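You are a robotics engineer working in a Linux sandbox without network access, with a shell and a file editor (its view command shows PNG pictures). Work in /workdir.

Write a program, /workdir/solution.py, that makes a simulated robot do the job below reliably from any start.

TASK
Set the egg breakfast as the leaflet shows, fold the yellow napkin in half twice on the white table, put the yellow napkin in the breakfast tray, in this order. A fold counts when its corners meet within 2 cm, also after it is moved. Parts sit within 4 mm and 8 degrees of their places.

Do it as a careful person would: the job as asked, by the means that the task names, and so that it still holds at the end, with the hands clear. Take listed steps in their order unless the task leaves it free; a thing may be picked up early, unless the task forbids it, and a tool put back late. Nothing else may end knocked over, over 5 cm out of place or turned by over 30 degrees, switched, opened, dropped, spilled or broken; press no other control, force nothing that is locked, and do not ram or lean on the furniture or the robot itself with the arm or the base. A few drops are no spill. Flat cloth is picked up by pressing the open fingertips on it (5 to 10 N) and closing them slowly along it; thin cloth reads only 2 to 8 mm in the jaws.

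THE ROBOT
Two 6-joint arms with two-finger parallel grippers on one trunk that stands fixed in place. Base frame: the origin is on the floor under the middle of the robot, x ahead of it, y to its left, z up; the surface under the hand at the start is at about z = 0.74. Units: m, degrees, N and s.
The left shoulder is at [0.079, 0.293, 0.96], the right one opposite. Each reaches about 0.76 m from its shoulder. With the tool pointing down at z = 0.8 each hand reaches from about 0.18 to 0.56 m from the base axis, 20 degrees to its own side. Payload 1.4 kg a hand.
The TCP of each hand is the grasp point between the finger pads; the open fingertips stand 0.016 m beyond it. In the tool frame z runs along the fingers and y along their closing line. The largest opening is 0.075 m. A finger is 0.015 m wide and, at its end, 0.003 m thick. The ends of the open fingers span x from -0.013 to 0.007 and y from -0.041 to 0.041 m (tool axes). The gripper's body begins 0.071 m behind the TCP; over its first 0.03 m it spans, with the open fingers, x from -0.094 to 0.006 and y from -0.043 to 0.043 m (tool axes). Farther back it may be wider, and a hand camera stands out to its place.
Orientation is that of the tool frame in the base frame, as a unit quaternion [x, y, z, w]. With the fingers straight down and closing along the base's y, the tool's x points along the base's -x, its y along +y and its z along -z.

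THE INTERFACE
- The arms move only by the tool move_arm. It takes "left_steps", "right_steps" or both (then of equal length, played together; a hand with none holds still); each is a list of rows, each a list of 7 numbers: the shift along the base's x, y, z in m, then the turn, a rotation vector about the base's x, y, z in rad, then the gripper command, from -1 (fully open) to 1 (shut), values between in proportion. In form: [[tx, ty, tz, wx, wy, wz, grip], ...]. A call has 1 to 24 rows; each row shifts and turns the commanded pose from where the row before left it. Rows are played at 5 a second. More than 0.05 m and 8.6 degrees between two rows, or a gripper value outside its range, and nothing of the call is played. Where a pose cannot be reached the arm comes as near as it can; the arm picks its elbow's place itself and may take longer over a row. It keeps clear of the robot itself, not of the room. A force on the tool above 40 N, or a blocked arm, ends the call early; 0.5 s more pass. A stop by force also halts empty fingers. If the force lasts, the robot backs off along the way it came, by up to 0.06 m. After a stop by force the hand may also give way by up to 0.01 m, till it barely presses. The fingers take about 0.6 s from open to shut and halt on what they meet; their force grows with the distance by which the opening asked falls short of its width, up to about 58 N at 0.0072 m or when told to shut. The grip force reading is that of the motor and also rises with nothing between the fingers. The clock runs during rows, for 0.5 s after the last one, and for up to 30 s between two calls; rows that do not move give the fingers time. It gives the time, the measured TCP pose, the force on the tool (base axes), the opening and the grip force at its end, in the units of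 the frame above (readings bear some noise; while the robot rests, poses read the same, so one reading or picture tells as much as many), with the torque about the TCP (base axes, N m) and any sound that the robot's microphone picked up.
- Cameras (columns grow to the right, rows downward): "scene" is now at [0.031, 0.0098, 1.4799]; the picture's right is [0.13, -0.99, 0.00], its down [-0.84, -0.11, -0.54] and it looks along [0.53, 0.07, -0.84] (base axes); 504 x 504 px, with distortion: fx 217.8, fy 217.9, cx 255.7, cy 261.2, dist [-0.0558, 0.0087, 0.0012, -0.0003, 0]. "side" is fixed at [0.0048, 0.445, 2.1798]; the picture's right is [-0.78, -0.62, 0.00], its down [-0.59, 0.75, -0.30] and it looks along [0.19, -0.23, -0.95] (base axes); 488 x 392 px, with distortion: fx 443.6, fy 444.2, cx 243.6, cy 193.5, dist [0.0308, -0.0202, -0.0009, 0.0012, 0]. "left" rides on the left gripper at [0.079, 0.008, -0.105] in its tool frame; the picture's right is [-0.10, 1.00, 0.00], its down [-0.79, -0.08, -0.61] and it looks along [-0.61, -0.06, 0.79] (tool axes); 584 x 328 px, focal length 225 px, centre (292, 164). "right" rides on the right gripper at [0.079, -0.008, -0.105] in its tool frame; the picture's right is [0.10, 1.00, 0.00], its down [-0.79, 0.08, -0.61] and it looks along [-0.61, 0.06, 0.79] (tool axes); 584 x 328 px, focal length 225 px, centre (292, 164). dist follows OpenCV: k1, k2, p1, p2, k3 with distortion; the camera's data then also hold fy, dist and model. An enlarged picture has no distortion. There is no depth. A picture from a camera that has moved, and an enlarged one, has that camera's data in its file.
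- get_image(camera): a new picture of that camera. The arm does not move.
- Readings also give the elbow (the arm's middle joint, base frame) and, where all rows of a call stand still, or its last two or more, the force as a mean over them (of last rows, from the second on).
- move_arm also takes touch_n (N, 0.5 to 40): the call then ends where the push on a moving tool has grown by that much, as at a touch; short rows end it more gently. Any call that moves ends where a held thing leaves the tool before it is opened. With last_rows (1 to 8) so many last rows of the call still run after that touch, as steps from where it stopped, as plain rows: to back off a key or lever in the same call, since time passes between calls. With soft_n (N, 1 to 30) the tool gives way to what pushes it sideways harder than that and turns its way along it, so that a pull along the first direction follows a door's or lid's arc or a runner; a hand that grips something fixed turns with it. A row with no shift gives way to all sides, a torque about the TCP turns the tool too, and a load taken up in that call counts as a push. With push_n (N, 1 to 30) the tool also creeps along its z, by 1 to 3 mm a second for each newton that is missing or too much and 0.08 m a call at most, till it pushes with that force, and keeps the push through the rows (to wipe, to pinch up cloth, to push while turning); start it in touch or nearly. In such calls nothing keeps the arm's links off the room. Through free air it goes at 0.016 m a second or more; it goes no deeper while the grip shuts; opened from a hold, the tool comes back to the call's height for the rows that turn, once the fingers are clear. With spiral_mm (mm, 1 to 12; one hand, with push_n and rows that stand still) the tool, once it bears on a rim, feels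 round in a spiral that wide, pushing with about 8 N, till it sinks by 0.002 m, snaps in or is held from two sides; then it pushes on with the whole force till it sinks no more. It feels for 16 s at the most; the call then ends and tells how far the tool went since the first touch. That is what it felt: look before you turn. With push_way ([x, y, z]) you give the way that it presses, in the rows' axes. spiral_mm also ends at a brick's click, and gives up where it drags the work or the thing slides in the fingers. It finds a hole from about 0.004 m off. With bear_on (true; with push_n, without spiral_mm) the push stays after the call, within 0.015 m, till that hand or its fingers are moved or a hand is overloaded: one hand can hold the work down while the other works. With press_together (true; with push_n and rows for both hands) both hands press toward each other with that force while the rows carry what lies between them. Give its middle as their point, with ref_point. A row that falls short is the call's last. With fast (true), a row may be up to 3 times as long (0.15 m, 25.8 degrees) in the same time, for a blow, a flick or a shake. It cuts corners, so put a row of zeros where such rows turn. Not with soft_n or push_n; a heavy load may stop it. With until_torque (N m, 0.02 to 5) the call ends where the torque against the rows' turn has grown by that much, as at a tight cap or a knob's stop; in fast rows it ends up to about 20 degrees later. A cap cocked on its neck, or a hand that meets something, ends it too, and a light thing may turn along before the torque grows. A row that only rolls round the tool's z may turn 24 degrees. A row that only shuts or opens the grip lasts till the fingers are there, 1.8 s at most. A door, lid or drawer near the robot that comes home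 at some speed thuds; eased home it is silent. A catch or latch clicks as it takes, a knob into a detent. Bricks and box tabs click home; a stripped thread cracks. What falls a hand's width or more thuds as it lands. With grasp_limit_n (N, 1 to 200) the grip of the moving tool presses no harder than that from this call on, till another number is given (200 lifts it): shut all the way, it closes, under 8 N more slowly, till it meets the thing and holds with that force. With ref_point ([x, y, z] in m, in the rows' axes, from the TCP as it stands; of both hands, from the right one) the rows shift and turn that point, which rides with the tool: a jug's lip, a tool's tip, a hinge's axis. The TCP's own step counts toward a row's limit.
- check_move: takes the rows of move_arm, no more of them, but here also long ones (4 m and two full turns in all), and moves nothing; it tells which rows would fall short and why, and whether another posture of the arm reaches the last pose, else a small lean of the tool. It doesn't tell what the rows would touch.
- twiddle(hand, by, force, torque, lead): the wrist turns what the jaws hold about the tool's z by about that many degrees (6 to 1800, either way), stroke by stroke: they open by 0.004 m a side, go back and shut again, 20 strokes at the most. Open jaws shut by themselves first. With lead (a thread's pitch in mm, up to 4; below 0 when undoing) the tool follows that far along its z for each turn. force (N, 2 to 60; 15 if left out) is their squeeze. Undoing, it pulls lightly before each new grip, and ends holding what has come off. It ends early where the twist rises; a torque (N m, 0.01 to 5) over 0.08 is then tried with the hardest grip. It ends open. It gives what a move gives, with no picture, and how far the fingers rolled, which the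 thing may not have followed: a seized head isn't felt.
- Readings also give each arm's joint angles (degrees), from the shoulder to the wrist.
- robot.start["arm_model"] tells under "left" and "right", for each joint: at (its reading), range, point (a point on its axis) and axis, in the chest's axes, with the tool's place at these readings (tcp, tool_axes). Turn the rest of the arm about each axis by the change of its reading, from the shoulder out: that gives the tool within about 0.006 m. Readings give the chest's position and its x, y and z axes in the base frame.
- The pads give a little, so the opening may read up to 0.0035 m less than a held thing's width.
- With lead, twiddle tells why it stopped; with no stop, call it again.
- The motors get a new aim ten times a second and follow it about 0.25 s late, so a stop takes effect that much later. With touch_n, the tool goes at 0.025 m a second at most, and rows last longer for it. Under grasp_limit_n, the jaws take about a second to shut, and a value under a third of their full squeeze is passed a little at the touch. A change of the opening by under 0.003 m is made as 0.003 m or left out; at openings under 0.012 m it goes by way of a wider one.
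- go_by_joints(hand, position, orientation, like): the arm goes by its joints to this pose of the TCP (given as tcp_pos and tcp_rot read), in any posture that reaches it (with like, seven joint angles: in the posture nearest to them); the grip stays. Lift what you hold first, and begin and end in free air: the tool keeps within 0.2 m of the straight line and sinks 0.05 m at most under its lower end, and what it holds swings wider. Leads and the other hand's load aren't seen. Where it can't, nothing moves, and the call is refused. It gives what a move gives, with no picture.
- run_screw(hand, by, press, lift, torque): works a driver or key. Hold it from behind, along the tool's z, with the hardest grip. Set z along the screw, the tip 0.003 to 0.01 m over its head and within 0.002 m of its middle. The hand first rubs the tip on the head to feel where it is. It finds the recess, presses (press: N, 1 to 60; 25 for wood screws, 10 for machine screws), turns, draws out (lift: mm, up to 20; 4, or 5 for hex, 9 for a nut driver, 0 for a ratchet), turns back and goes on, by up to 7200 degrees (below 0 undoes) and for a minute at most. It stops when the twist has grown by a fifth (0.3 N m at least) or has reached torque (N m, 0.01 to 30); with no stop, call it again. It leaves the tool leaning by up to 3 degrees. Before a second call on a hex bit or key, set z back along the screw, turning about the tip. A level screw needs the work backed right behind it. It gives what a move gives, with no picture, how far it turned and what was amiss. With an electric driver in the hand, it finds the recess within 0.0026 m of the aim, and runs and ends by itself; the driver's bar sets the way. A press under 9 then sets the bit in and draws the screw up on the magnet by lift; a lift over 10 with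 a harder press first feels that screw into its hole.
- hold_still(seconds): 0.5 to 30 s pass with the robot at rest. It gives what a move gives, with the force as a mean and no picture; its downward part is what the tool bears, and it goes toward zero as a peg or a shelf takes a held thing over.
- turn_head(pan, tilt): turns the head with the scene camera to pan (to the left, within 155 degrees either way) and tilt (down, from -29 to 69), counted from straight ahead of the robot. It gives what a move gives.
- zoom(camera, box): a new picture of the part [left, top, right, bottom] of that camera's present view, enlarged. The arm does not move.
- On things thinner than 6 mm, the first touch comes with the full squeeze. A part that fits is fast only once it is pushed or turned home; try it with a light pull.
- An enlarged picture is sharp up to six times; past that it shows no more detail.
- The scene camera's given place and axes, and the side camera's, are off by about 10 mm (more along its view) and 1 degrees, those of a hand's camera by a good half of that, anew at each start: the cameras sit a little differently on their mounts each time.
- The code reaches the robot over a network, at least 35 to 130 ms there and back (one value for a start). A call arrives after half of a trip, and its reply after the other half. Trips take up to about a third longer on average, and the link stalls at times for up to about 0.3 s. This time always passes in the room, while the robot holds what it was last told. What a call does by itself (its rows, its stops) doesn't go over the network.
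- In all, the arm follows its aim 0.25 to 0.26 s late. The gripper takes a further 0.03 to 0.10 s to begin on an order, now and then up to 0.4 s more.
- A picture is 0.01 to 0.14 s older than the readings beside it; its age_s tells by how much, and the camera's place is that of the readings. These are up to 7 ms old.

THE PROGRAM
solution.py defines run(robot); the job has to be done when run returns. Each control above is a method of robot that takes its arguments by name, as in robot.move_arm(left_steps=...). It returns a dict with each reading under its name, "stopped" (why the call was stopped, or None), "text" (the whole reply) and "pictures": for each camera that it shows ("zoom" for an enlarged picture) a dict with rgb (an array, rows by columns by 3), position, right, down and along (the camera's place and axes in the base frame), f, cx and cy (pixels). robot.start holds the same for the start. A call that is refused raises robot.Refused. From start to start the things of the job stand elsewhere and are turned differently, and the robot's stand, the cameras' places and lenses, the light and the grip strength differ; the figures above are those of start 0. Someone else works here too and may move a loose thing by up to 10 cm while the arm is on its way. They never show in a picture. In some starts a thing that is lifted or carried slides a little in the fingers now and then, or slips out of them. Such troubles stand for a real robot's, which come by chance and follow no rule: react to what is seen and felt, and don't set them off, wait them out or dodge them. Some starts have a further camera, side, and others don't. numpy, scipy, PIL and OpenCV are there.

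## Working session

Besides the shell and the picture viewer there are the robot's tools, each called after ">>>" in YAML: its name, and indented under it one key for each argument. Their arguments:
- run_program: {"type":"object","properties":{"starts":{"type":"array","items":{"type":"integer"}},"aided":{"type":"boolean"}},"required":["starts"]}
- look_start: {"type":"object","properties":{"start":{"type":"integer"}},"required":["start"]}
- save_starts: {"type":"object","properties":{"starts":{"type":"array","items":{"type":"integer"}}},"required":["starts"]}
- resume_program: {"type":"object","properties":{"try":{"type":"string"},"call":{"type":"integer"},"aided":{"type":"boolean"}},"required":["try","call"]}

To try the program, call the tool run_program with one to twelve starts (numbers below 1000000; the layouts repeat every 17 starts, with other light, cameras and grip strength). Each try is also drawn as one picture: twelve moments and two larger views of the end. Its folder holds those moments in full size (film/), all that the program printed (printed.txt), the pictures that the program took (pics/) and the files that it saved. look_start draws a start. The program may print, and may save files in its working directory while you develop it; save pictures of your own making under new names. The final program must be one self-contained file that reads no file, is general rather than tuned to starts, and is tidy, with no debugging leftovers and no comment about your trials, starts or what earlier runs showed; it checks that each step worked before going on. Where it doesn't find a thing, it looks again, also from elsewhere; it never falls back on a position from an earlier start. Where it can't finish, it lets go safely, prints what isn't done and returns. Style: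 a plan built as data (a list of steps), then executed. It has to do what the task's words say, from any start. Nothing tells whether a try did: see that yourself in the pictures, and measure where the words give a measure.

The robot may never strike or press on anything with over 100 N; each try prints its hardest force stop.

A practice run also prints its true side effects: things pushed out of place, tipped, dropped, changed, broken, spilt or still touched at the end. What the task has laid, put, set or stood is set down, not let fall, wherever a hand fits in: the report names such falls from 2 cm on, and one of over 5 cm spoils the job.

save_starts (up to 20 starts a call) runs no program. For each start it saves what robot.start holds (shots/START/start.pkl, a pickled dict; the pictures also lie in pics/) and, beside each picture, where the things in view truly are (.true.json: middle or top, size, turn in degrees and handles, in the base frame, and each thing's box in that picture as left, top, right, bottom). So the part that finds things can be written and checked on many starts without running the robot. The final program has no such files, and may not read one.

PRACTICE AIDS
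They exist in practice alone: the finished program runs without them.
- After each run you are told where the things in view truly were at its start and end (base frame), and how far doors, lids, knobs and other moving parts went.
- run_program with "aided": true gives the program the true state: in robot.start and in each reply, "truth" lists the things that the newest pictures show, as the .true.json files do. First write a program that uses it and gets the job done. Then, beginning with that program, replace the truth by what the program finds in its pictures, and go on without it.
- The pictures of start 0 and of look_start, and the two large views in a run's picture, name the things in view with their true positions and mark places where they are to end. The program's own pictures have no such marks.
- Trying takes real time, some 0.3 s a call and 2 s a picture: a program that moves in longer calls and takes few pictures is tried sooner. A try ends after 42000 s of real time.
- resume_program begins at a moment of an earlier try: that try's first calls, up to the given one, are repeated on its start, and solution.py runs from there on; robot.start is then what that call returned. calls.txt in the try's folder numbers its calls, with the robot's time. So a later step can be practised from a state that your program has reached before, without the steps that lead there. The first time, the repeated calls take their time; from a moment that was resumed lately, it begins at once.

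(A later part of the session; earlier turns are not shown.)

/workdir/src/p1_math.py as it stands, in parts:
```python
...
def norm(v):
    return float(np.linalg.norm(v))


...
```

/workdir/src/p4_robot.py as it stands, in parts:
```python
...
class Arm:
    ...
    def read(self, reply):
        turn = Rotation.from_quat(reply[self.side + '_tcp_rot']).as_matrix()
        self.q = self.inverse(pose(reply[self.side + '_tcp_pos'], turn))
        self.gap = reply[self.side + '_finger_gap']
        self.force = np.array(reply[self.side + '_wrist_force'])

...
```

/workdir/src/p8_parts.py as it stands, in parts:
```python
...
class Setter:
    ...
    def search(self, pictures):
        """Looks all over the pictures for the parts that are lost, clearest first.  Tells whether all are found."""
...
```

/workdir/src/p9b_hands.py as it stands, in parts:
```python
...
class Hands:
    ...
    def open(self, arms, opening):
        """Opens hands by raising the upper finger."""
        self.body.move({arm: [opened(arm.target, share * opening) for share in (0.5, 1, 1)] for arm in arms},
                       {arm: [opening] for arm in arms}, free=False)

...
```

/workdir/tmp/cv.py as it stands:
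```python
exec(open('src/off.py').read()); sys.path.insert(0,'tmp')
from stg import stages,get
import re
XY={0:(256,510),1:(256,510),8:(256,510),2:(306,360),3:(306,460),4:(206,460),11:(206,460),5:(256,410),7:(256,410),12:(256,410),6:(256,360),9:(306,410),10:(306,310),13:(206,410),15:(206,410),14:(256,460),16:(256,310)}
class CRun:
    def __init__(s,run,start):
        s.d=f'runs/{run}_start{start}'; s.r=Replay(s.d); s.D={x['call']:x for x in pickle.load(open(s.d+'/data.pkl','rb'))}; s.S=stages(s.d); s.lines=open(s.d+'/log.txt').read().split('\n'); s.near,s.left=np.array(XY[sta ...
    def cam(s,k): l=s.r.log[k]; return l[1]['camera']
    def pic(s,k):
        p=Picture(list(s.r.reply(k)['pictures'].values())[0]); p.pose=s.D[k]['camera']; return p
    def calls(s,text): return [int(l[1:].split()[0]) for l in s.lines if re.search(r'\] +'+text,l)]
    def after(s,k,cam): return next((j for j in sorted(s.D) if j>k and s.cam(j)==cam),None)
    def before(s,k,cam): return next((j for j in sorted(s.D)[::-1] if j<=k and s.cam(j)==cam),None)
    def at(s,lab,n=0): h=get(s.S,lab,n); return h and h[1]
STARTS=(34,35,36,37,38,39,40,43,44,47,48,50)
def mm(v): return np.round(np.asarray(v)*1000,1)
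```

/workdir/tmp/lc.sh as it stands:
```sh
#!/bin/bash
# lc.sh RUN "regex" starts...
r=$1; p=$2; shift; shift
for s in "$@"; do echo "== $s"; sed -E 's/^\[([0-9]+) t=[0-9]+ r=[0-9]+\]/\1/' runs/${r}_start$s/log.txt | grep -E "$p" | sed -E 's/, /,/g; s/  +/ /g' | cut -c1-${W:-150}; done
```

View /workdir/tmp/m.png

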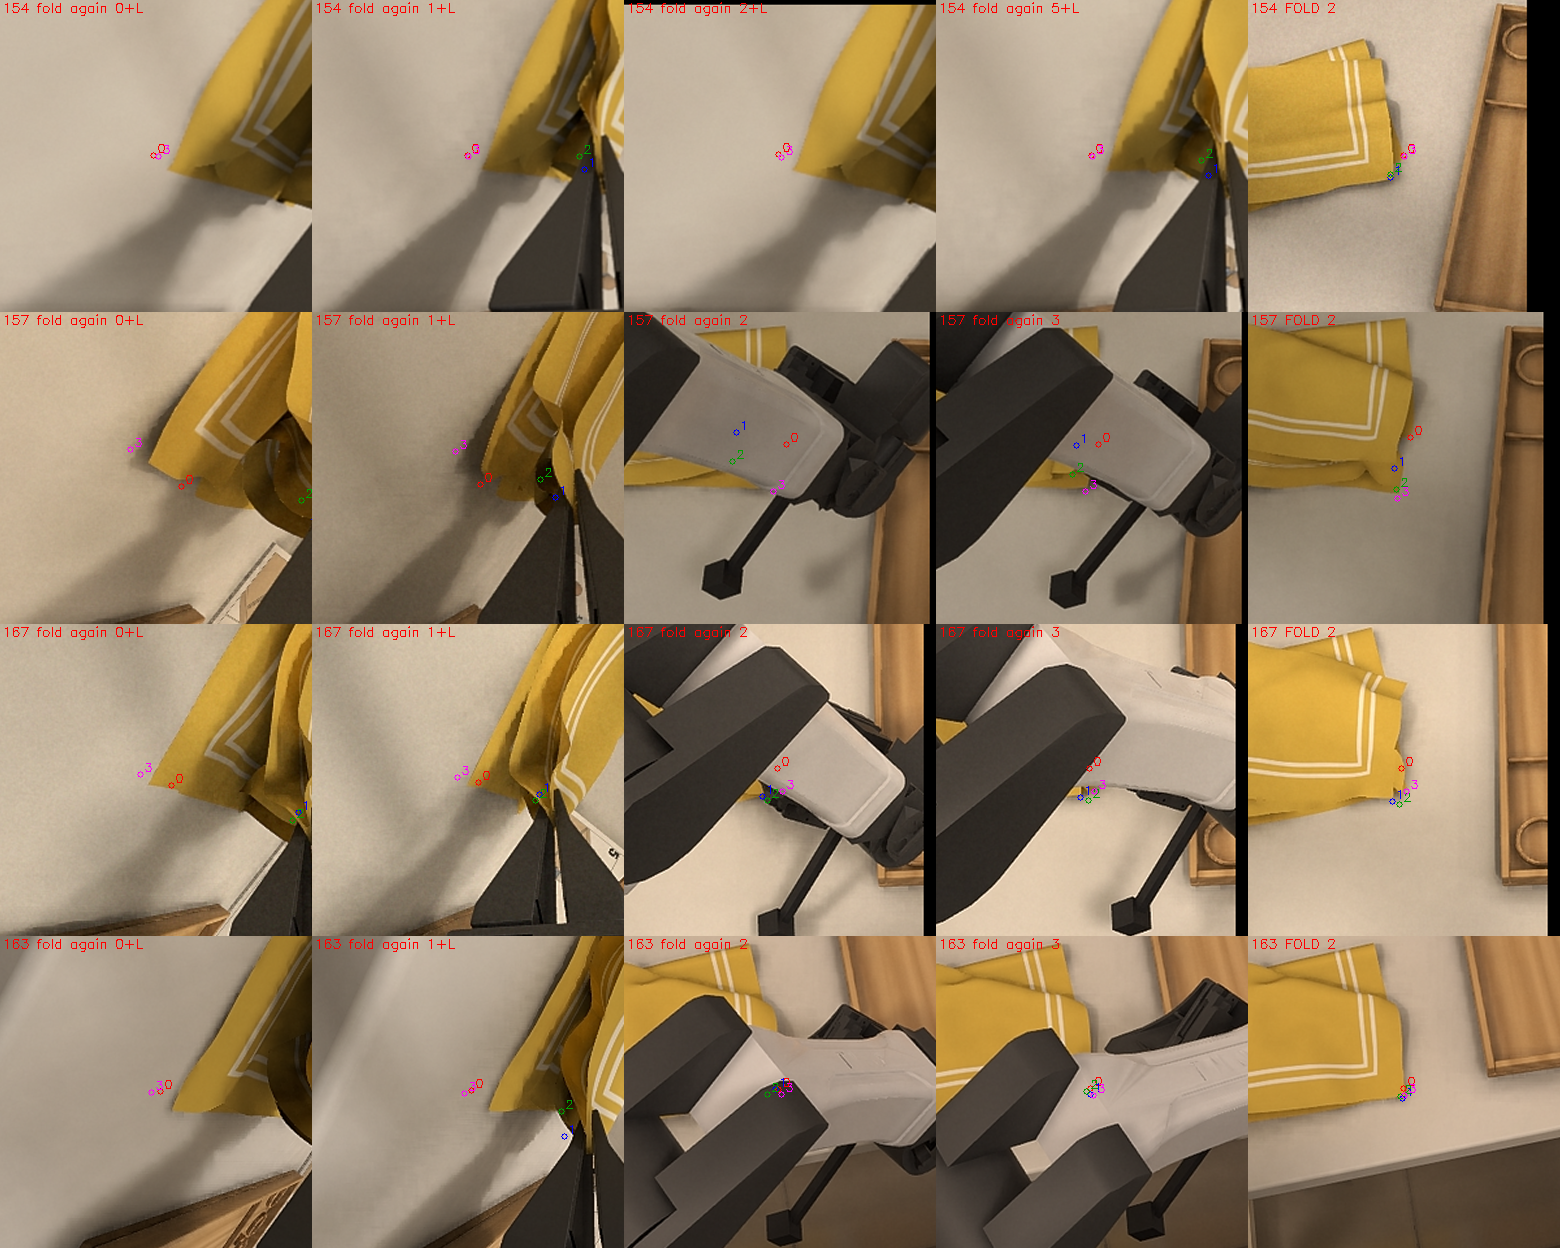

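```bash
cd /workdir; cat > tmp/k2.py <<'E'
import sys,re,json,numpy as np,glob
f=lambda v:','.join(str(int(round(x))) for x in v)
for run in sys.argv[1:]:
  for d in sorted(glob.glob(f'runs/{run}_start*')):
    L=open(d+'/log.txt').read().split('\n'); s=d.split('start')[1]; seq=[]; on=False
    for l in L:
        m=re.search(r'\] +(FOLD 1|gripped|fold again \d+|FOLD 2) (\[\[.*?\]\])',l)
        if m and m.group(1)=='FOLD 1': on=True
        if m and on:
            r=re.search(r'L(\[.*?\])g',l); seq.append((m.group(1),np.array(json.loads(m.group(2))),np.array(json.loads(r.group(1))) if r else None))
            if m.group(1)=='FOLD 2': break
    if len(seq)<4: continue
    g=[i for i,x in enumerate(seq) if x[0]=='gripped'][-1]; seq=seq[g:]; K=seq[0][1]; low=lambda K:(K[0]+K[3])/2; top=lambda K:(K[1]+K[2])/2
    print(s,'len',f([np.linalg.norm((top(K)-low(K))[:2])]),'yaw',f([np.degrees(np.arctan2(*(low(K)-top(K))[[0]],(top(K)-low(K))[1]))]),'hold',f((top(K)-seq[0][2])[:2]),'| slide',' '.join(f((low(b[1])-low(a[1]))[:2]) for a,b in zip(seq,seq[1:])),'| top-L',f(top(seq[-3][1])-seq[-3][2]),'top-low',' '.join(f(top(x[1])-low(x[1])) for x in seq[-3:]))
E
python3 tmp/k2.py 029 030
```

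```text
136 len 346 yaw 3 hold -25,20 | slide 6,-6 0,0 0,-4 0,0 0,0 | top-L -23,-15,3 top-low -18,20,24 -18,14,17 -18,14,17
137 len 351 yaw 1 hold -20,24 | slide 12,-12 2,-4 1,-2 -2,0 0,0 | top-L -23,-18,5 top-low -18,10,28 -12,4,5 -12,4,5
138 len 349 yaw -1 hold -33,14 | slide 1,2 0,-1 -1,-2 -3,-7 0,0 | top-L -28,-12,-10 top-low 8,2,12 6,2,7 6,2,7
139 len 348 yaw -2 hold -14,18 | slide 4,-6 0,0 -1,0 -8,-10 0,0 | top-L -16,-10,2 top-low 12,0,20 10,-4,0 10,-4,0
141 len 350 yaw -1 hold -14,18 | slide 8,-10 14,-17 1,0 -2,-5 0,0 | top-L -15,-8,0 top-low -8,24,14 -4,18,-4 -4,18,-4
152 len 347 yaw -3 hold -12,18 | slide 9,-13 0,0 0,0 -2,-4 0,0 | top-L -14,-5,-7 top-low 10,4,18 12,3,4 12,3,4
154 len 348 yaw 5 hold -24,15 | slide 10,-11 8,-8 0,-1 8,-6 2,-1 7,-4 6,-7 0,0 -2,0 | top-L -22,-15,4 top-low -18,16,24 -24,8,13 -28,8,8
156 len 350 yaw 0 hold -24,14 | slide 5,-8 2,-4 1,-4 0,0 0,0 | top-L -26,-10,-1 top-low -4,12,19 -2,9,10 -3,8,4
157 len 343 yaw 2 hold -18,16 | slide 4,-4 0,-1 2,0 0,0 0,0 0,0 -3,0 0,0 -7,-8 | top-L -20,-12,-2 top-low -14,10,14 -12,6,2 -12,7,1
158 len 347 yaw -2 hold -30,16 | slide 0,-4 -1,-2 -2,-5 0,0 -2,0 | top-L -33,-2,-2 top-low 4,14,18 4,8,12 5,5,5
159 len 345 yaw -3 hold -26,17 | slide 6,-10 0,-2 0,-4 0,0 -4,0 | top-L -31,0,-2 top-low -12,13,20 -12,6,12 -12,6,4
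160 len 345 yaw 0 hold -22,20 | slide 4,-6 0,-1 0,0 0,0 -1,0 | top-L -26,-9,2 top-low -14,5,20 -13,0,5 -13,0,2
161 len 342 yaw 4 hold -26,22 | slide 5,-8 -2,-2 0,-1 1,-1 0,-2 | top-L -24,-20,4 top-low -14,6,21 -18,2,4 -18,3,2
162 len 350 yaw -3 hold -24,18 | slide 2,-5 0,-2 0,-1 0,0 -1,1 | top-L -26,-5,0 top-low -6,11,22 -2,7,8 -2,6,2
163 len 345 yaw -5 hold -26,17 | slide 6,-10 0,0 0,0 0,0 0,0 | top-L -33,-5,-4 top-low -8,8,20 -6,3,12 -6,3,4
166 len 349 yaw -1 hold -32,19 | slide 0,-4 1,-2 2,-2 -1,0 -8,-9 | top-L -32,-12,2 top-low -4,9,19 -8,4,7 -13,4,7
167 len 341 yaw 5 hold -28,9 | slide 6,-8 0,-2 2,-3 0,0 0,0 | top-L -30,-8,-4 top-low -26,10,14 -24,4,8 -24,6,2
169 len 345 yaw -3 hold -30,18 | slide 4,-8 0,0 0,-2 0,0 -2,0 | top-L -32,-2,-6 top-low -11,8,19 -10,4,3 -10,4,2
```

```bash
cd /workdir; cat > tmp/k4.py <<'E'
import sys,re,json,numpy as np,glob,itertools
f=lambda v:','.join(str(int(round(x))) for x in v)
mx=lambda K:round(max(np.linalg.norm(a-b) for a,b in itertools.combinations(K,2)))
mxy=lambda K:mx(K[:,:2])
for run in sys.argv[1:]:
  for d in sorted(glob.glob(f'runs/{run}_start*')):
    L=open(d+'/log.txt').read().split('\n'); s=d.split('start')[1]; out=[]; on=False
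    for l in L:
        m=re.search(r'\] +(FOLD 2|twirl \d|present \d+|gripped|put in tray \d|IN tray) (\[\[.*?\]\])',l)
        if m and m.group(1)=='FOLD 2': on=True
        if m and on:
            K=np.array(json.loads(m.group(2))); r=re.search(r'L(\[.*?\])g',l); n=m.group(1).replace('put in tray ','p').replace('present','pr').replace('twirl','tw')
            out.append(f'{n} {mx(K)}/{mxy(K)}'+(' ['+' '.join(f((k-json.loads(r.group(1)))[:2]) for k in K[[0,3,2,1]])+']' if n=='gripped' and r else ''))
    if out: print(s,' | '.join(out))
E
python3 tmp/k4.py 029 030; python3 tmp/ov.py 030 130 1.2 5 "156,166,163,162:FOLD 2,twirl 0,gripped<L,gripped,IN tray:0123" && echo ok
```

```text
136 FOLD 2 50/47 | tw 0 46/46 | pr 2 49/49 | gripped 53/52 [-22,3 3,29 4,27 21,32] | p0 296/281 | p1 317/317 | p2 232/231 | p3 241/241 | IN tray 241/241
137 FOLD 2 17/17 | tw 0 18/18 | pr 2 19/19 | gripped 20/20 [-19,14 -19,20 -7,30 -10,22] | p0 20/18 | p1 20/18 | p2 20/18 | p3 22/22 | IN tray 22/22
138 FOLD 2 20/19 | tw 0 18/18 | pr 4 19/19 | gripped 20/20 [-8,21 -8,24 -18,15 1,22] | p0 21/21 | p1 21/21 | p2 21/21 | p3 19/19 | IN tray 19/19
139 FOLD 2 20/20 | tw 0 18/17 | pr 3 18/17 | pr 4 19/19 | gripped 18/18 [-10,26 -2,20 -18,15 -5,28] | p0 19/18 | p1 19/18 | p2 18/18 | p3 18/17 | IN tray 18/17
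141 FOLD 2 22/22 | tw 0 24/24 | pr 2 24/23 | gripped 22/21 [-12,24 -7,29 9,23 9,24] | p0 22/20 | p1 22/21 | p2 22/20 | p3 31/31 | IN tray 31/31
152 FOLD 2 25/25 | tw 0 27/26 | tw 1 23/23 | pr 6 24/23 | gripped 22/22 [-12,21 2,28 -13,13 8,20] | p0 22/22 | p1 22/22 | p2 22/22 | p3 25/24 | IN tray 25/24
154 FOLD 2 35/33 | tw 0 41/38 | pr 3 41/36
156 FOLD 2 20/20 | tw 0 43/43 | tw 1 40/40 | pr 2 38/38 | gripped 39/38 [-25,5 -10,16 -5,23 13,6] | p0 304/219 | p1 293/202 | p2 215/215 | p3 224/223 | IN tray 224/223
157 FOLD 2 65/65 | tw 0 64/64 | tw 1 65/65 | pr 3 64/61 | gripped 68/66 [-46,-26 -10,29 -15,18 -10,-2] | p0 307/236 | p1 292/250 | p2 249/249 | p3 280/279 | IN tray 280/279
158 FOLD 2 16/16 | tw 0 17/17 | pr 2 25/11 | pr 3 32/13 | pr 4 28/13 | gripped 16/16 [-5,35 -15,23 -7,25 -5,27] | p0 16/16 | p1 16/16 | p2 15/15 | p3 17/17 | IN tray 17/17
159 FOLD 2 25/25 | tw 0 22/22 | pr 3 27/22 | pr 4 24/24 | gripped 25/25 [-16,1 -13,19 -5,23 -9,17] | p0 24/22 | p1 24/22 | p2 24/22 | p3 24/20 | IN tray 24/20
160 FOLD 2 25/25 | tw 0 26/26 | tw 1 29/29 | pr 4 30/29 | gripped 33/30 [-24,7 -8,24 -7,32 -4,25] | p0 289/100 | p1 279/104 | p2 58/49 | p3 55/55 | IN tray 55/55
161 FOLD 2 44/44 | tw 0 53/53 | pr 4 50/49 | tw 1 52/52 | pr 5 50/48 | pr 6 49/46
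162 FOLD 2 13/13 | tw 0 20/19 | pr 3 24/18 | gripped 18/17 [-15,13 -9,25 -8,24 -9,8] | p0 17/14 | p1 17/14 | p2 17/14 | p3 22/19 | IN tray 22/19
163 FOLD 2 13/12 | tw 0 24/23 | tw 1 28/23 | pr 3 30/24 | gripped 20/20 [-10,16 -8,25 1,26 9,23] | p0 21/21 | p1 21/21 | p2 22/22 | p3 20/20 | IN tray 20/20
166 FOLD 2 24/24 | tw 0 28/28 | pr 2 29/29 | gripped 31/31 [-22,1 -19,10 -18,16 -6,27] | p0 30/28 | p1 30/28 | p2 29/28 | p3 29/28 | IN tray 29/28
167 FOLD 2 37/37 | tw 0 37/37 | pr 2 39/38 | pr 3 40/40 | gripped 43/39 [-22,-1 -14,20 -6,30 1,30] | p0 303/100 | p1 222/132 | p2 92/86 | p3 91/91 | IN tray 91/91
169 FOLD 2 19/19 | tw 0 19/16 | pr 3 25/20 | pr 4 24/21
ok
```

View /workdir/tmp/m.png

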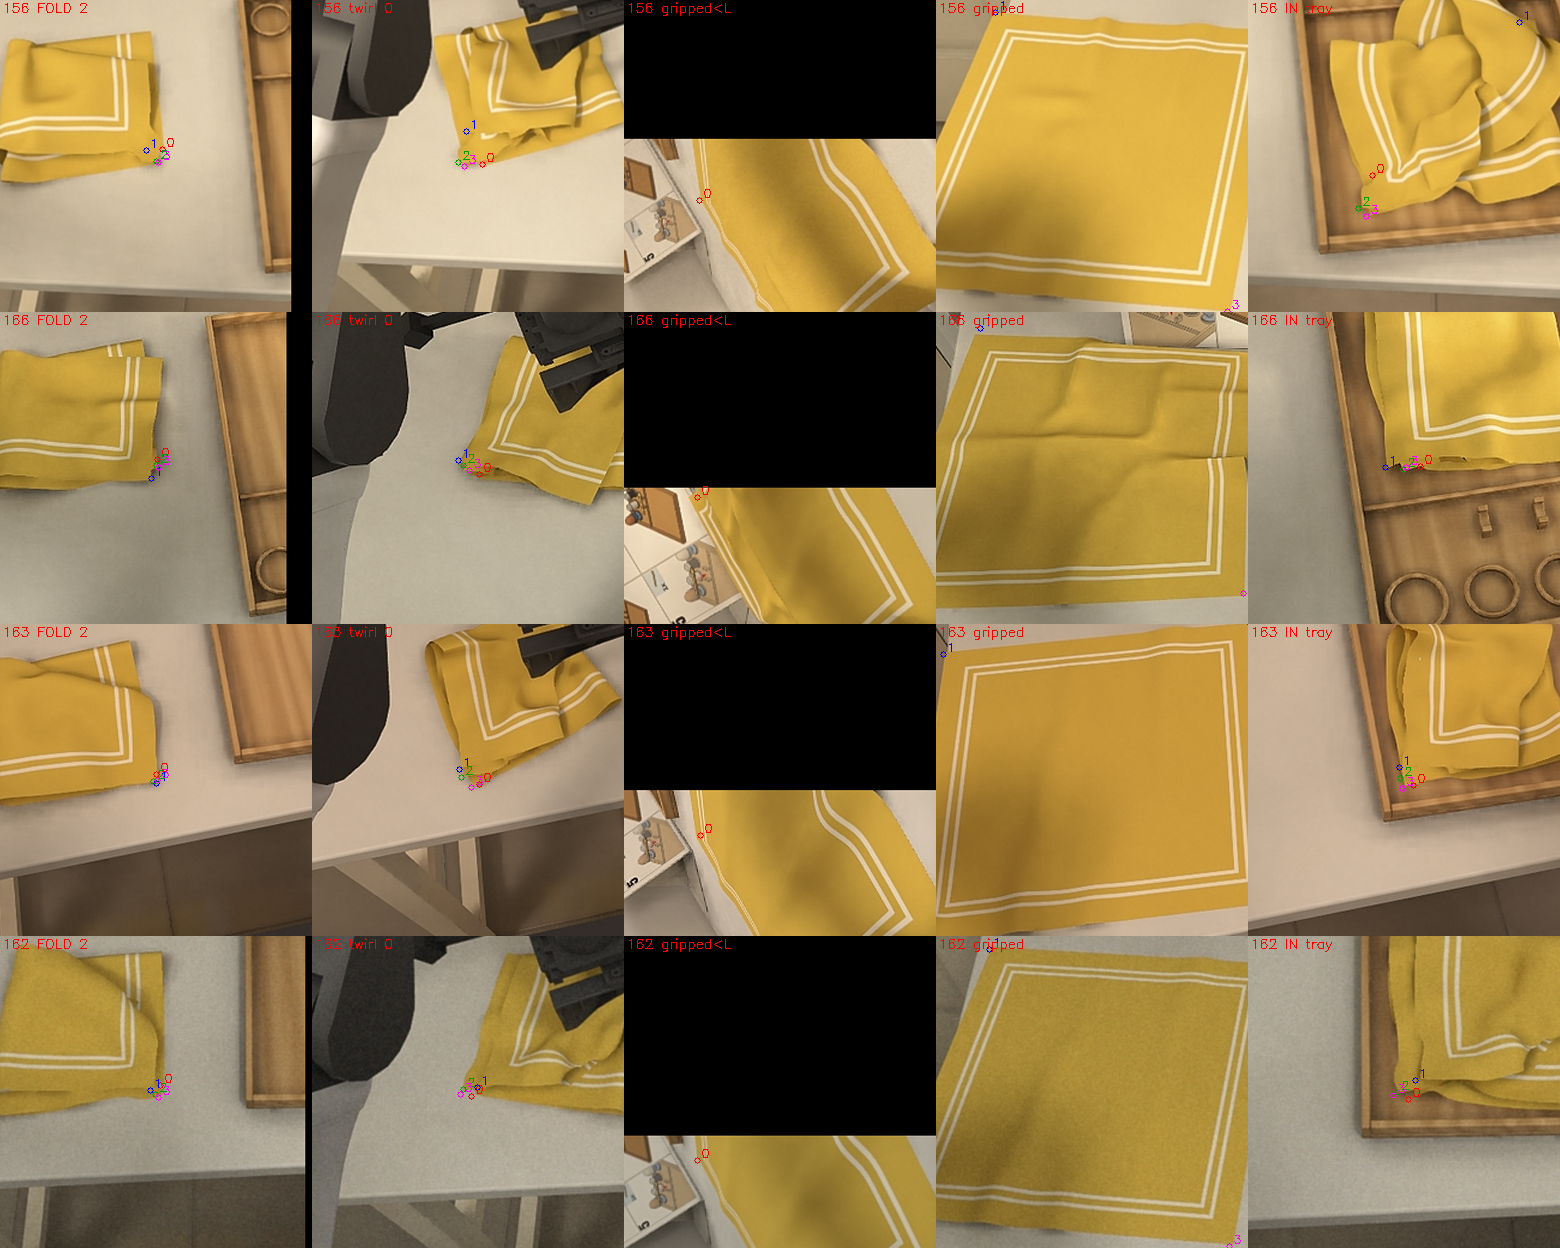

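```bash
cd /workdir; ls runs/029_start137 runs/030_start156; grep -n "def twirl" -A14 tmp/src_bak_ctx18/p9b_hands.py; grep -n "def turn_packet" -A14 tmp/src_bak_ctx18/p9c_folder.py; W=200 tmp/lc.sh 030 "FOLD 2|stroke|twirl|felt|survey|off|!!" 156 162 163 158 | awk '/^==/{p=0;print} /FOLD 2/{p=1} p'| cut -c1-150 | grep -v survey;  W=200 tmp/lc.sh 029 "FOLD 2|stroke|twirl|felt" 137 138 139 | awk '/^==/{p=0;print} /FOLD 2/{p=1} p' | cut -c1-150
```

```text
runs/029_start137:
calls.txt
data.pkl
film
film.png
log.pkl
log.txt
pics
printed.txt
solution.py

runs/030_start156:
calls.txt
data.pkl
film
film.png
log.pkl
log.txt
pics
printed.txt
solution.py
151:    def twirl(self, arm, point, angle, opening=0.06):
152-        """Turns cloth about a point on its top, with the open fingers pressed on it."""
153-        needs, options = dict(opening=opening, room=12 * MM), []
154-        for swing in (0, 15, -15, 30):
155-            middle = heading(point - arm.base) + swing * DEG
156-            keys = [self.posture(arm, point, pointing(middle + share * angle), (1, 25, 1), [0.05 * Z], **needs)
157-                    for share in np.linspace(-0.5, 0.5, 4)]
158-            options.append((sum(self.crowding(arm, T, **needs) + 6 * (1 + T[2, 2]) for T in keys), keys))
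159-            if options[-1][0] < 2:
160-                break
161-        self.stroke(arm, min(options, key=first)[1], opening, 6)
337:    def turn_packet(self):
338-        """Turns the packet until its loose corners point over the table's edge.  Returns its corners, those third."""
339-        goal = -20 * DEG
340-        for attempt in range(4):
341-            corners = self.folded(self.width / 2, self.length / 2, 3 * MM, self.yaw)
342-            lack = goal - heading(corners[0] - corners[2]) - 45 * DEG
343-            if abs(lack) < (15 + 5 * attempt) * DEG:
344-                return corners
345-            self.hands.twirl(self.left, on_table(corners.mean(0), PACKET.thickness), lack)
346-            self.yaw = goal
347-        raise Trouble('the folded napkin cannot be turned')
348-
349-    def put_in_tray(self):
350-        """Lifts the packet by its four loose corners, and lays it on the tray's bed from the opposite corner on."""
351-        corners, arm, tray = self.take(self.turn_packet, PACKET), self.left, self.belief.tray
== 156
145 FOLD 2 [[450,125,0],[446,141,3],[431,128,6],[433,127,0]] [[-4,16,3],[-19,3,6],[-17,2,0]] max 20 
151 felt [0. 0. 1.] [0. 0. 0.6]
154 stroke [503,222] [0,0] did [8,-8] 
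155 twirl 0 [[398,265,0],[434,289,4],[396,288,7],[395,283,0]] [[36,24,4],[-2,23,7],[-3,18,0]] max 43 L[512,214,65]g60.4
161 felt [0. 0. 1.] [ 0. -0. -0.2]
163 stroke [501,234] [0,0] did [0,0] 
164 twirl 1 [[438,324,0],[478,324,6],[449,345,7],[447,340,0]] [[40,0,6],[11,21,7],[9,16,0]] max 40 L[498,233,60]g60.4
171 felt [0. 0. 1.] [-0.2 0. 2.2]
173 stroke [479,286] [0,160] did [-1,157] 
== 162
147 FOLD 2 [[391,86,0],[385,96,2],[381,91,1],[378,88,0]] [[-6,10,2],[-10,5,1],[-13,2,0]] max 13 
153 felt [0. 0. 1.] [0. 0. 1.4]
156 stroke [468,170] [0,0] did [0,0] 
157 twirl 0 [[399,273,0],[406,266,7],[407,282,2],[403,285,0]] [[7,-7,7],[8,9,2],[4,12,0]] max 20 L[467,173,65]g59.6
165 felt [0. 0. 1.] [-0.1 0. 1.4]
167 stroke [444,225] [0,171] did [1,172] 
186 off glide left [4,-8,9]
== 163
151 FOLD 2 [[367,-12,0],[355,-10,5],[358,-8,4],[359,-12,1]] [[-12,2,5],[-9,4,4],[-8,0,1]] max 13 
157 felt [0. 0. 1.] [-0.1 -0. -1.1]
160 stroke [448,71] [0,0] did [5,-11] 
161 twirl 0 [[342,129,0],[358,145,8],[349,144,8],[339,136,3]] [[16,16,8],[7,15,8],[-3,7,3]] max 24 L[452,59,61]g59.6
168 felt [0. 0. 1.] [-0. -0. -0.3]
170 stroke [448,79] [0,0] did [6,-6] 
171 twirl 1 [[392,174,0],[415,178,16],[405,182,6],[393,182,2]] [[23,4,16],[13,8,6],[1,8,2]] max 28 L[454,71,62]g59.6
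178 felt [0. 0. 1.] [-0.4 0. 3.3]
180 stroke [432,125] [0,172] did [-1,171] 
== 158
149 FOLD 2 [[381,85,0],[393,87,6],[394,87,5],[396,79,1]] [[12,2,6],[13,2,5],[15,-6,1]] max 16 
155 felt [0. 0. 1.] [-0. -0. -0.5]
158 stroke [478,163] [0,0] did [1,-1] 
159 twirl 0 [[419,285,0],[421,273,7],[419,272,7],[410,271,1]] [[2,-12,7],[0,-13,7],[-9,-14,1]] max 17 L[479,166,56]g60.0
166 felt [0. 0. 1.] [-0.3 0.1 2.7]
168 stroke [457,222] [0,174] did [-1,175] 
176 felt [0. 0. 1.] [ 0.1 -0. 1.5]
178 stroke [453,387] [0,8] did [2,9] 
190 felt [0. 0. 1.] [ 0. -0. 0.4]
192 stroke [451,399] [0,-8] did [1,-4] 
211 off glide left [13,-7,8]
== 137
133 FOLD 2 [[402,179,0],[391,183,10],[385,179,0],[399,176,0]] [[-11,4,10],[-17,0,0],[-3,-3,0]] max 17 
146 felt [0. 0. 1.] [-0. 0. 0.3]
149 stroke [453,277] [0,0] did [1,-5] 
150 twirl 0 [[390,367,0],[398,374,10],[398,383,0],[388,372,0]] [[8,7,10],[8,16,0],[-2,5,0]] max 18 L[455,269,66]g59.7
158 felt [0. 0. 1.] [-0.1 -0. 1.8]
160 stroke [427,321] [0,174] did [-1,171] 
== 138
175 FOLD 2 [[376,31,0],[376,40,10],[386,24,5],[373,30,1]] [[0,9,10],[10,-7,5],[-3,-1,1]] max 20 
181 felt [0. 0. 1.] [-0. -0. -1.9]
184 stroke [456,114] [0,0] did [0,-7] 
185 twirl 0 [[397,214,0],[406,210,8],[388,207,5],[397,217,1]] [[9,-4,8],[-9,-7,5],[0,3,1]] max 18 L[455,107,62]g59.5
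191 felt [0. 0. 1.] [-0.3 0.1 2.6]
193 stroke [432,156] [0,189] did [0,188] 
== 139
144 FOLD 2 [[382,123,0],[384,127,1],[400,124,1],[383,135,1]] [[2,4,1],[18,1,1],[1,12,1]] max 20 
150 felt [0. 0. 1.] [0. 0. 1.3]
153 stroke [465,212] [0,0] did [1,0] 
154 twirl 0 [[411,325,0],[417,322,6],[405,310,1],[420,318,1]] [[6,-3,6],[-6,-15,1],[9,-7,1]] max 18 L[468,210,63]g59.9
162 felt [0. 0. 1.] [-0.1 0. 0.9]
164 stroke [445,262] [0,183] did [-1,186] 
172 felt [0. 0. 1.] [ 0.1 -0. 1.7]
174 stroke [442,452] [0,-10] did [0,-9] 
```

```bash
cd /workdir; W=220 tmp/lc.sh 030 "FOLD 2|keys|put in tray [2-4]|off|!!|bed|IN" 158 159 162 163 166 | awk '/^==/{p=0;print} /FOLD 2/{p=1} p'; cat src/p7_cell.py; grep -n "class Laden" -B60 src/p3_shapes.py | grep -n "BED\|HALF\|WALL\|FLOOR\|HEIGHT\|RIM" | head
```

```text
== 158
149 FOLD 2 [[381,85,0],[393,87,6],[394,87,5],[396,79,1]] [[12,2,6],[13,2,5],[15,-6,1]] max 16 
211 off glide left [13,-7,8]
212 put in tray 2 [[360,-25,39],[361,-31,36],[359,-34,35],[352,-38,37]] [[1,-6,-3],[-1,-9,-4],[-8,-13,-2]] max 15 L[367,-55,32]g2.1
216 put in tray 3 [[353,-13,8],[354,-24,14],[351,-26,14],[344,-27,12]] [[1,-11,6],[-2,-13,6],[-9,-14,4]] max 17 L[332,-19,95]g18.1
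219 IN tray [[353,-13,8],[354,-24,14],[351,-26,14],[344,-27,12]] [[1,-11,6],[-2,-13,6],[-9,-14,4]] max 17 
219 bed [[-106,-72,2],[-95,-71,8],[-93,-74,8],[-92,-81,6]]
== 159
158 FOLD 2 [[390,31,0],[372,34,8],[366,38,1],[373,30,0]] [[-18,3,8],[-24,7,1],[-17,-1,0]] max 25 
207 put in tray 2 [[330,-100,25],[335,-85,33],[338,-79,34],[332,-84,35]] [[5,15,8],[8,21,9],[2,16,10]] max 24 L[344,-99,34]g1.8
211 put in tray 3 [[323,-94,6],[328,-80,20],[327,-74,18],[322,-75,7]] [[5,14,14],[4,20,12],[-1,19,1]] max 24 L[314,-68,99]g17.8
215 IN tray [[323,-94,6],[328,-80,20],[327,-74,18],[322,-75,7]] [[5,14,14],[4,20,12],[-1,19,1]] max 24 
215 bed [[-74,-90,0],[-88,-85,14],[-94,-86,12],[-93,-91,1]]
== 162
147 FOLD 2 [[391,86,0],[385,96,2],[381,91,1],[378,88,0]] [[-6,10,2],[-10,5,1],[-13,2,0]] max 13 
186 off glide left [4,-8,9]
187 put in tray 2 [[398,-51,36],[404,-54,31],[405,-40,40],[404,-40,40]] [[6,-3,-5],[7,11,4],[6,11,4]] max 17 L[410,-62,34]g1.9
191 put in tray 3 [[390,-41,6],[400,-47,20],[395,-32,11],[393,-29,10]] [[10,-6,14],[5,9,5],[3,12,4]] max 22 L[379,-29,99]g17.9
194 IN tray [[390,-41,6],[400,-47,20],[395,-32,11],[393,-29,10]] [[10,-6,14],[5,9,5],[3,12,4]] max 22 
194 bed [[-81,-85,0],[-75,-75,14],[-90,-80,5],[-93,-82,4]]
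== 163
151 FOLD 2 [[367,-12,0],[355,-10,5],[358,-8,4],[359,-12,1]] [[-12,2,5],[-9,4,4],[-8,0,1]] max 13 
200 put in tray 2 [[396,-134,32],[414,-122,30],[406,-122,35],[397,-126,37]] [[18,12,-2],[10,12,3],[1,8,5]] max 22 L[411,-146,29]g2.0
204 put in tray 3 [[388,-124,6],[406,-116,9],[395,-114,9],[387,-114,6]] [[18,8,3],[7,10,3],[-1,10,0]] max 20 L[380,-113,90]g18.0
208 IN tray [[388,-124,6],[406,-116,9],[395,-114,9],[387,-114,6]] [[18,8,3],[7,10,3],[-1,10,0]] max 20 
208 bed [[-89,-87,0],[-98,-70,3],[-99,-81,3],[-99,-89,0]]
== 166
155 FOLD 2 [[409,82,1],[386,89,5],[397,82,11],[400,82,1]] [[-23,7,4],[-12,0,10],[-9,0,0]] max 24 
194 off glide left [8,-10,11]
195 put in tray 2 [[383,-53,31],[392,-27,41],[383,-40,39],[383,-45,36]] [[9,26,10],[0,13,8],[0,8,5]] max 29 L[400,-48,35]g1.9
199 put in tray 3 [[379,-47,22],[385,-20,14],[377,-33,23],[379,-36,22]] [[6,27,-8],[-2,14,1],[0,11,0]] max 29 L[363,-13,97]g18.0
202 IN tray [[379,-47,22],[385,-20,14],[377,-33,23],[379,-36,22]] [[6,27,-8],[-2,14,1],[0,11,0]] max 29 
202 bed [[63,85,16],[89,77,8],[77,86,17],[74,84,16]]

# ---------------------------------------------------------------- the work cell

SAFE = TABLE + 0.14


class Thing:
    """A shape at a pose."""

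    def __init__(self, shape, T):
        self.shape, self.pose = shape, T

    @property
    def middle(self):
        return apply(self.pose, self.shape.middle)

    @property
    def surface(self):
        return apply(self.pose, self.shape.surface)

    def distance(self, points):
        return self.shape.distance(apply(inv(self.pose), points))


class Cell:
    """The robot together with what it knows of itself and of the tray."""

    def __init__(self, robot):
        self.body = Body(robot)
        self.belief = Belief(self.body)
        self.backdrop, self.whites = Thing(Backdrop(), None), {}
        self.things = [self.backdrop]
        self.near, self.left = 0.0, 1.0

    def clearance(self, arm, T, opening, without=(), touching=False, loaded=True, litter=0.0):
        """How far an arm with its tool at T stays from the tray, the things, and the table with `litter` that high on it.

        With `loaded`, what the hand holds counts too.  With `touching`, the fingers may touch the table and the tray's floor.
        """
        centres, radii = arm.spheres(T, opening)
        if arm.load and loaded:
            points = apply(T, arm.load.surface[::2])
            centres, radii = np.vstack([points, centres]), np.r_[np.zeros(len(points)), radii]
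        wall, floor = TRAY.distances(apply(inv(self.belief.tray), centres))
        floor = np.minimum(floor, outside(centres, [self.near, -2, 0], [2, self.left, TABLE + litter]))
        if touching:
            floor[-2 * len(arm.FINGER):] = 1
        gaps = [wall, floor] + [thing.distance(centres) for thing in self.things
                                if thing.pose is not None and thing not in without]
        return float((np.min(gaps, axis=0) - radii).min())

    def apart(self, poses, opening=OPEN):
        """How far the arms stay from each other; one with no pose given stays where it is."""
        (a, ra), (b, rb) = (arm.spheres(poses[arm] if arm in poses else arm.target, opening) for arm in self.body.arms)
        return float((np.linalg.norm(a[:, None] - b, axis=2) - ra[:, None] - rb).min())

    def travel(self, targets, openings=None, speed=0.18):
        """Swings tools to their targets, as high as it takes to pass all else."""
        paths = {}
        for arm, T in targets.items():
            if arm.margin(T) < 0:
                raise Trouble(f'the {arm.side} arm cannot reach there')

            def room(P):
                return min(self.clearance(arm, P, OPEN), arm.guard(P), self.apart({arm: P}))

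            wanted = min(30 * MM, room(arm.target) - MM, room(T) - MM)
            options = [arm.sweep(T, speed, rise * DEG) for rise in (0, 6, 13, 22, 35)]
            paths[arm] = max(options, key=lambda path: min(wanted, *map(room, path)))
        return self.body.move(paths, openings and {arm: [opening] for arm, opening in openings.items()}, rest=1)

    def park(self, *arms):
        """Swings arms to the sides, out of the scene camera's view of the table."""
        rests = {arm: np.radians([72 * arm.sign, 14, 82, 80, 0, 0]) for arm in arms}
        away = {arm: arm.forward(q) for arm, q in rests.items() if np.abs(arm.q - q).max() > 10 * DEG}
        if away:
            self.travel(away, speed=0.22)

    def find_tray(self):
        """Finds the tray anywhere on the table, with the head turned if need be."""
        belief = self.belief
        for pan in (None, 0, -25, 25):
            if pan is not None:
                self.body.turn_head(pan, 57)
            whole = belief.look(None, box(0.22, 0.72, -0.6, 0.45))
            self.whites['scene'], guess = whole.white(), tray_guess(whole)
            if guess is None:
                continue
            picture = self.tray_picture(guess)
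            guess = Fit(TRAY, [picture], guess, spread(10 * MM, np.array([0.5, 0.5, 4]) * DEG), 12 * MM).pose
            both = [Fit(TRAY, [picture], guess @ pose(rotation=rot(turn * Z)), spread(2 * MM, DEG), 3 * MM)
                    for turn in (0, np.pi)]
            belief.put_tray(max(both, key=lambda fit: fit.support).pose, 20 * MM)
            if belief.see_tray(None, [picture], 8 * MM, search=True, least=0.5):
                self.backdrop.pose = pose(belief.tray[:3, 3] + (TRAY.HALF[1] + 5 * MM) * X)
                return
        raise Trouble('the breakfast tray is not to be seen')

    def tray_picture(self, T):
        return self.belief.look(None, apply(T, box(-0.145, 0.145, -0.2, 0.2, 0, 0.02)))

    def tray_view(self, arm, turn, tilt, lean, distance):
        """A reachable pose, clear of the table, from which the hand's camera has the tray in view."""
        centre = self.belief.tray[:3, 3]
        outward = unit((centre - arm.base) * [1, 1, 0])
        R = pointing(heading(outward) + turn * DEG, tilt * DEG, lean * DEG)
        position = centre - R @ (arm.mount[:3, 3] + distance * unit([-0.35, 0, 1]))
        position[2] = max(position[2], SAFE)
        for back in np.arange(0, 0.4, 0.02):
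            T = pose(position - back * outward, R)
            if arm.margin(T) > 4 * DEG:
                return T
        return None

    def calibrate(self, arm, views):
        body, belief, good = self.body, self.belief, 0
        for view in views:
            T = self.tray_view(arm, *view)
            if T is None:
                continue
            self.travel({arm: T})
            picture = belief.look(arm)
            self.whites.setdefault(arm.side, picture.white())
            belief.see_fingers(arm, picture)
            fit = belief.see_tray(arm, [picture], 15 * MM if good else 40 * MM, search=True)
            good += fit is not None
        return good
1:186-        self.rim = circle(np.zeros(3), 1, 40) * np.tile(self.BOWL_HALF, 2) + np.r_[self.BOWL, 0, 0, 0]
28:213-        return np.minimum(outside(points, [self.END, -self.HALF[1], 0], [self.NECK, self.HALF[1], 2 * self.HALF[2]]),
29:214-                          outside(points, self.BOWL * X - self.BOWL_HALF, self.BOWL + self.BOWL_HALF))
35:220-            at = self.middle + np.sign(out) * (self.HALF - self.ROUND) * [0, 1, 1] + self.ROUND * out
38:223-        top = self.END * X + (self.middle + np.sign(eye[0] - self.END) * (self.HALF - 0.5 * MM) * Z)
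```

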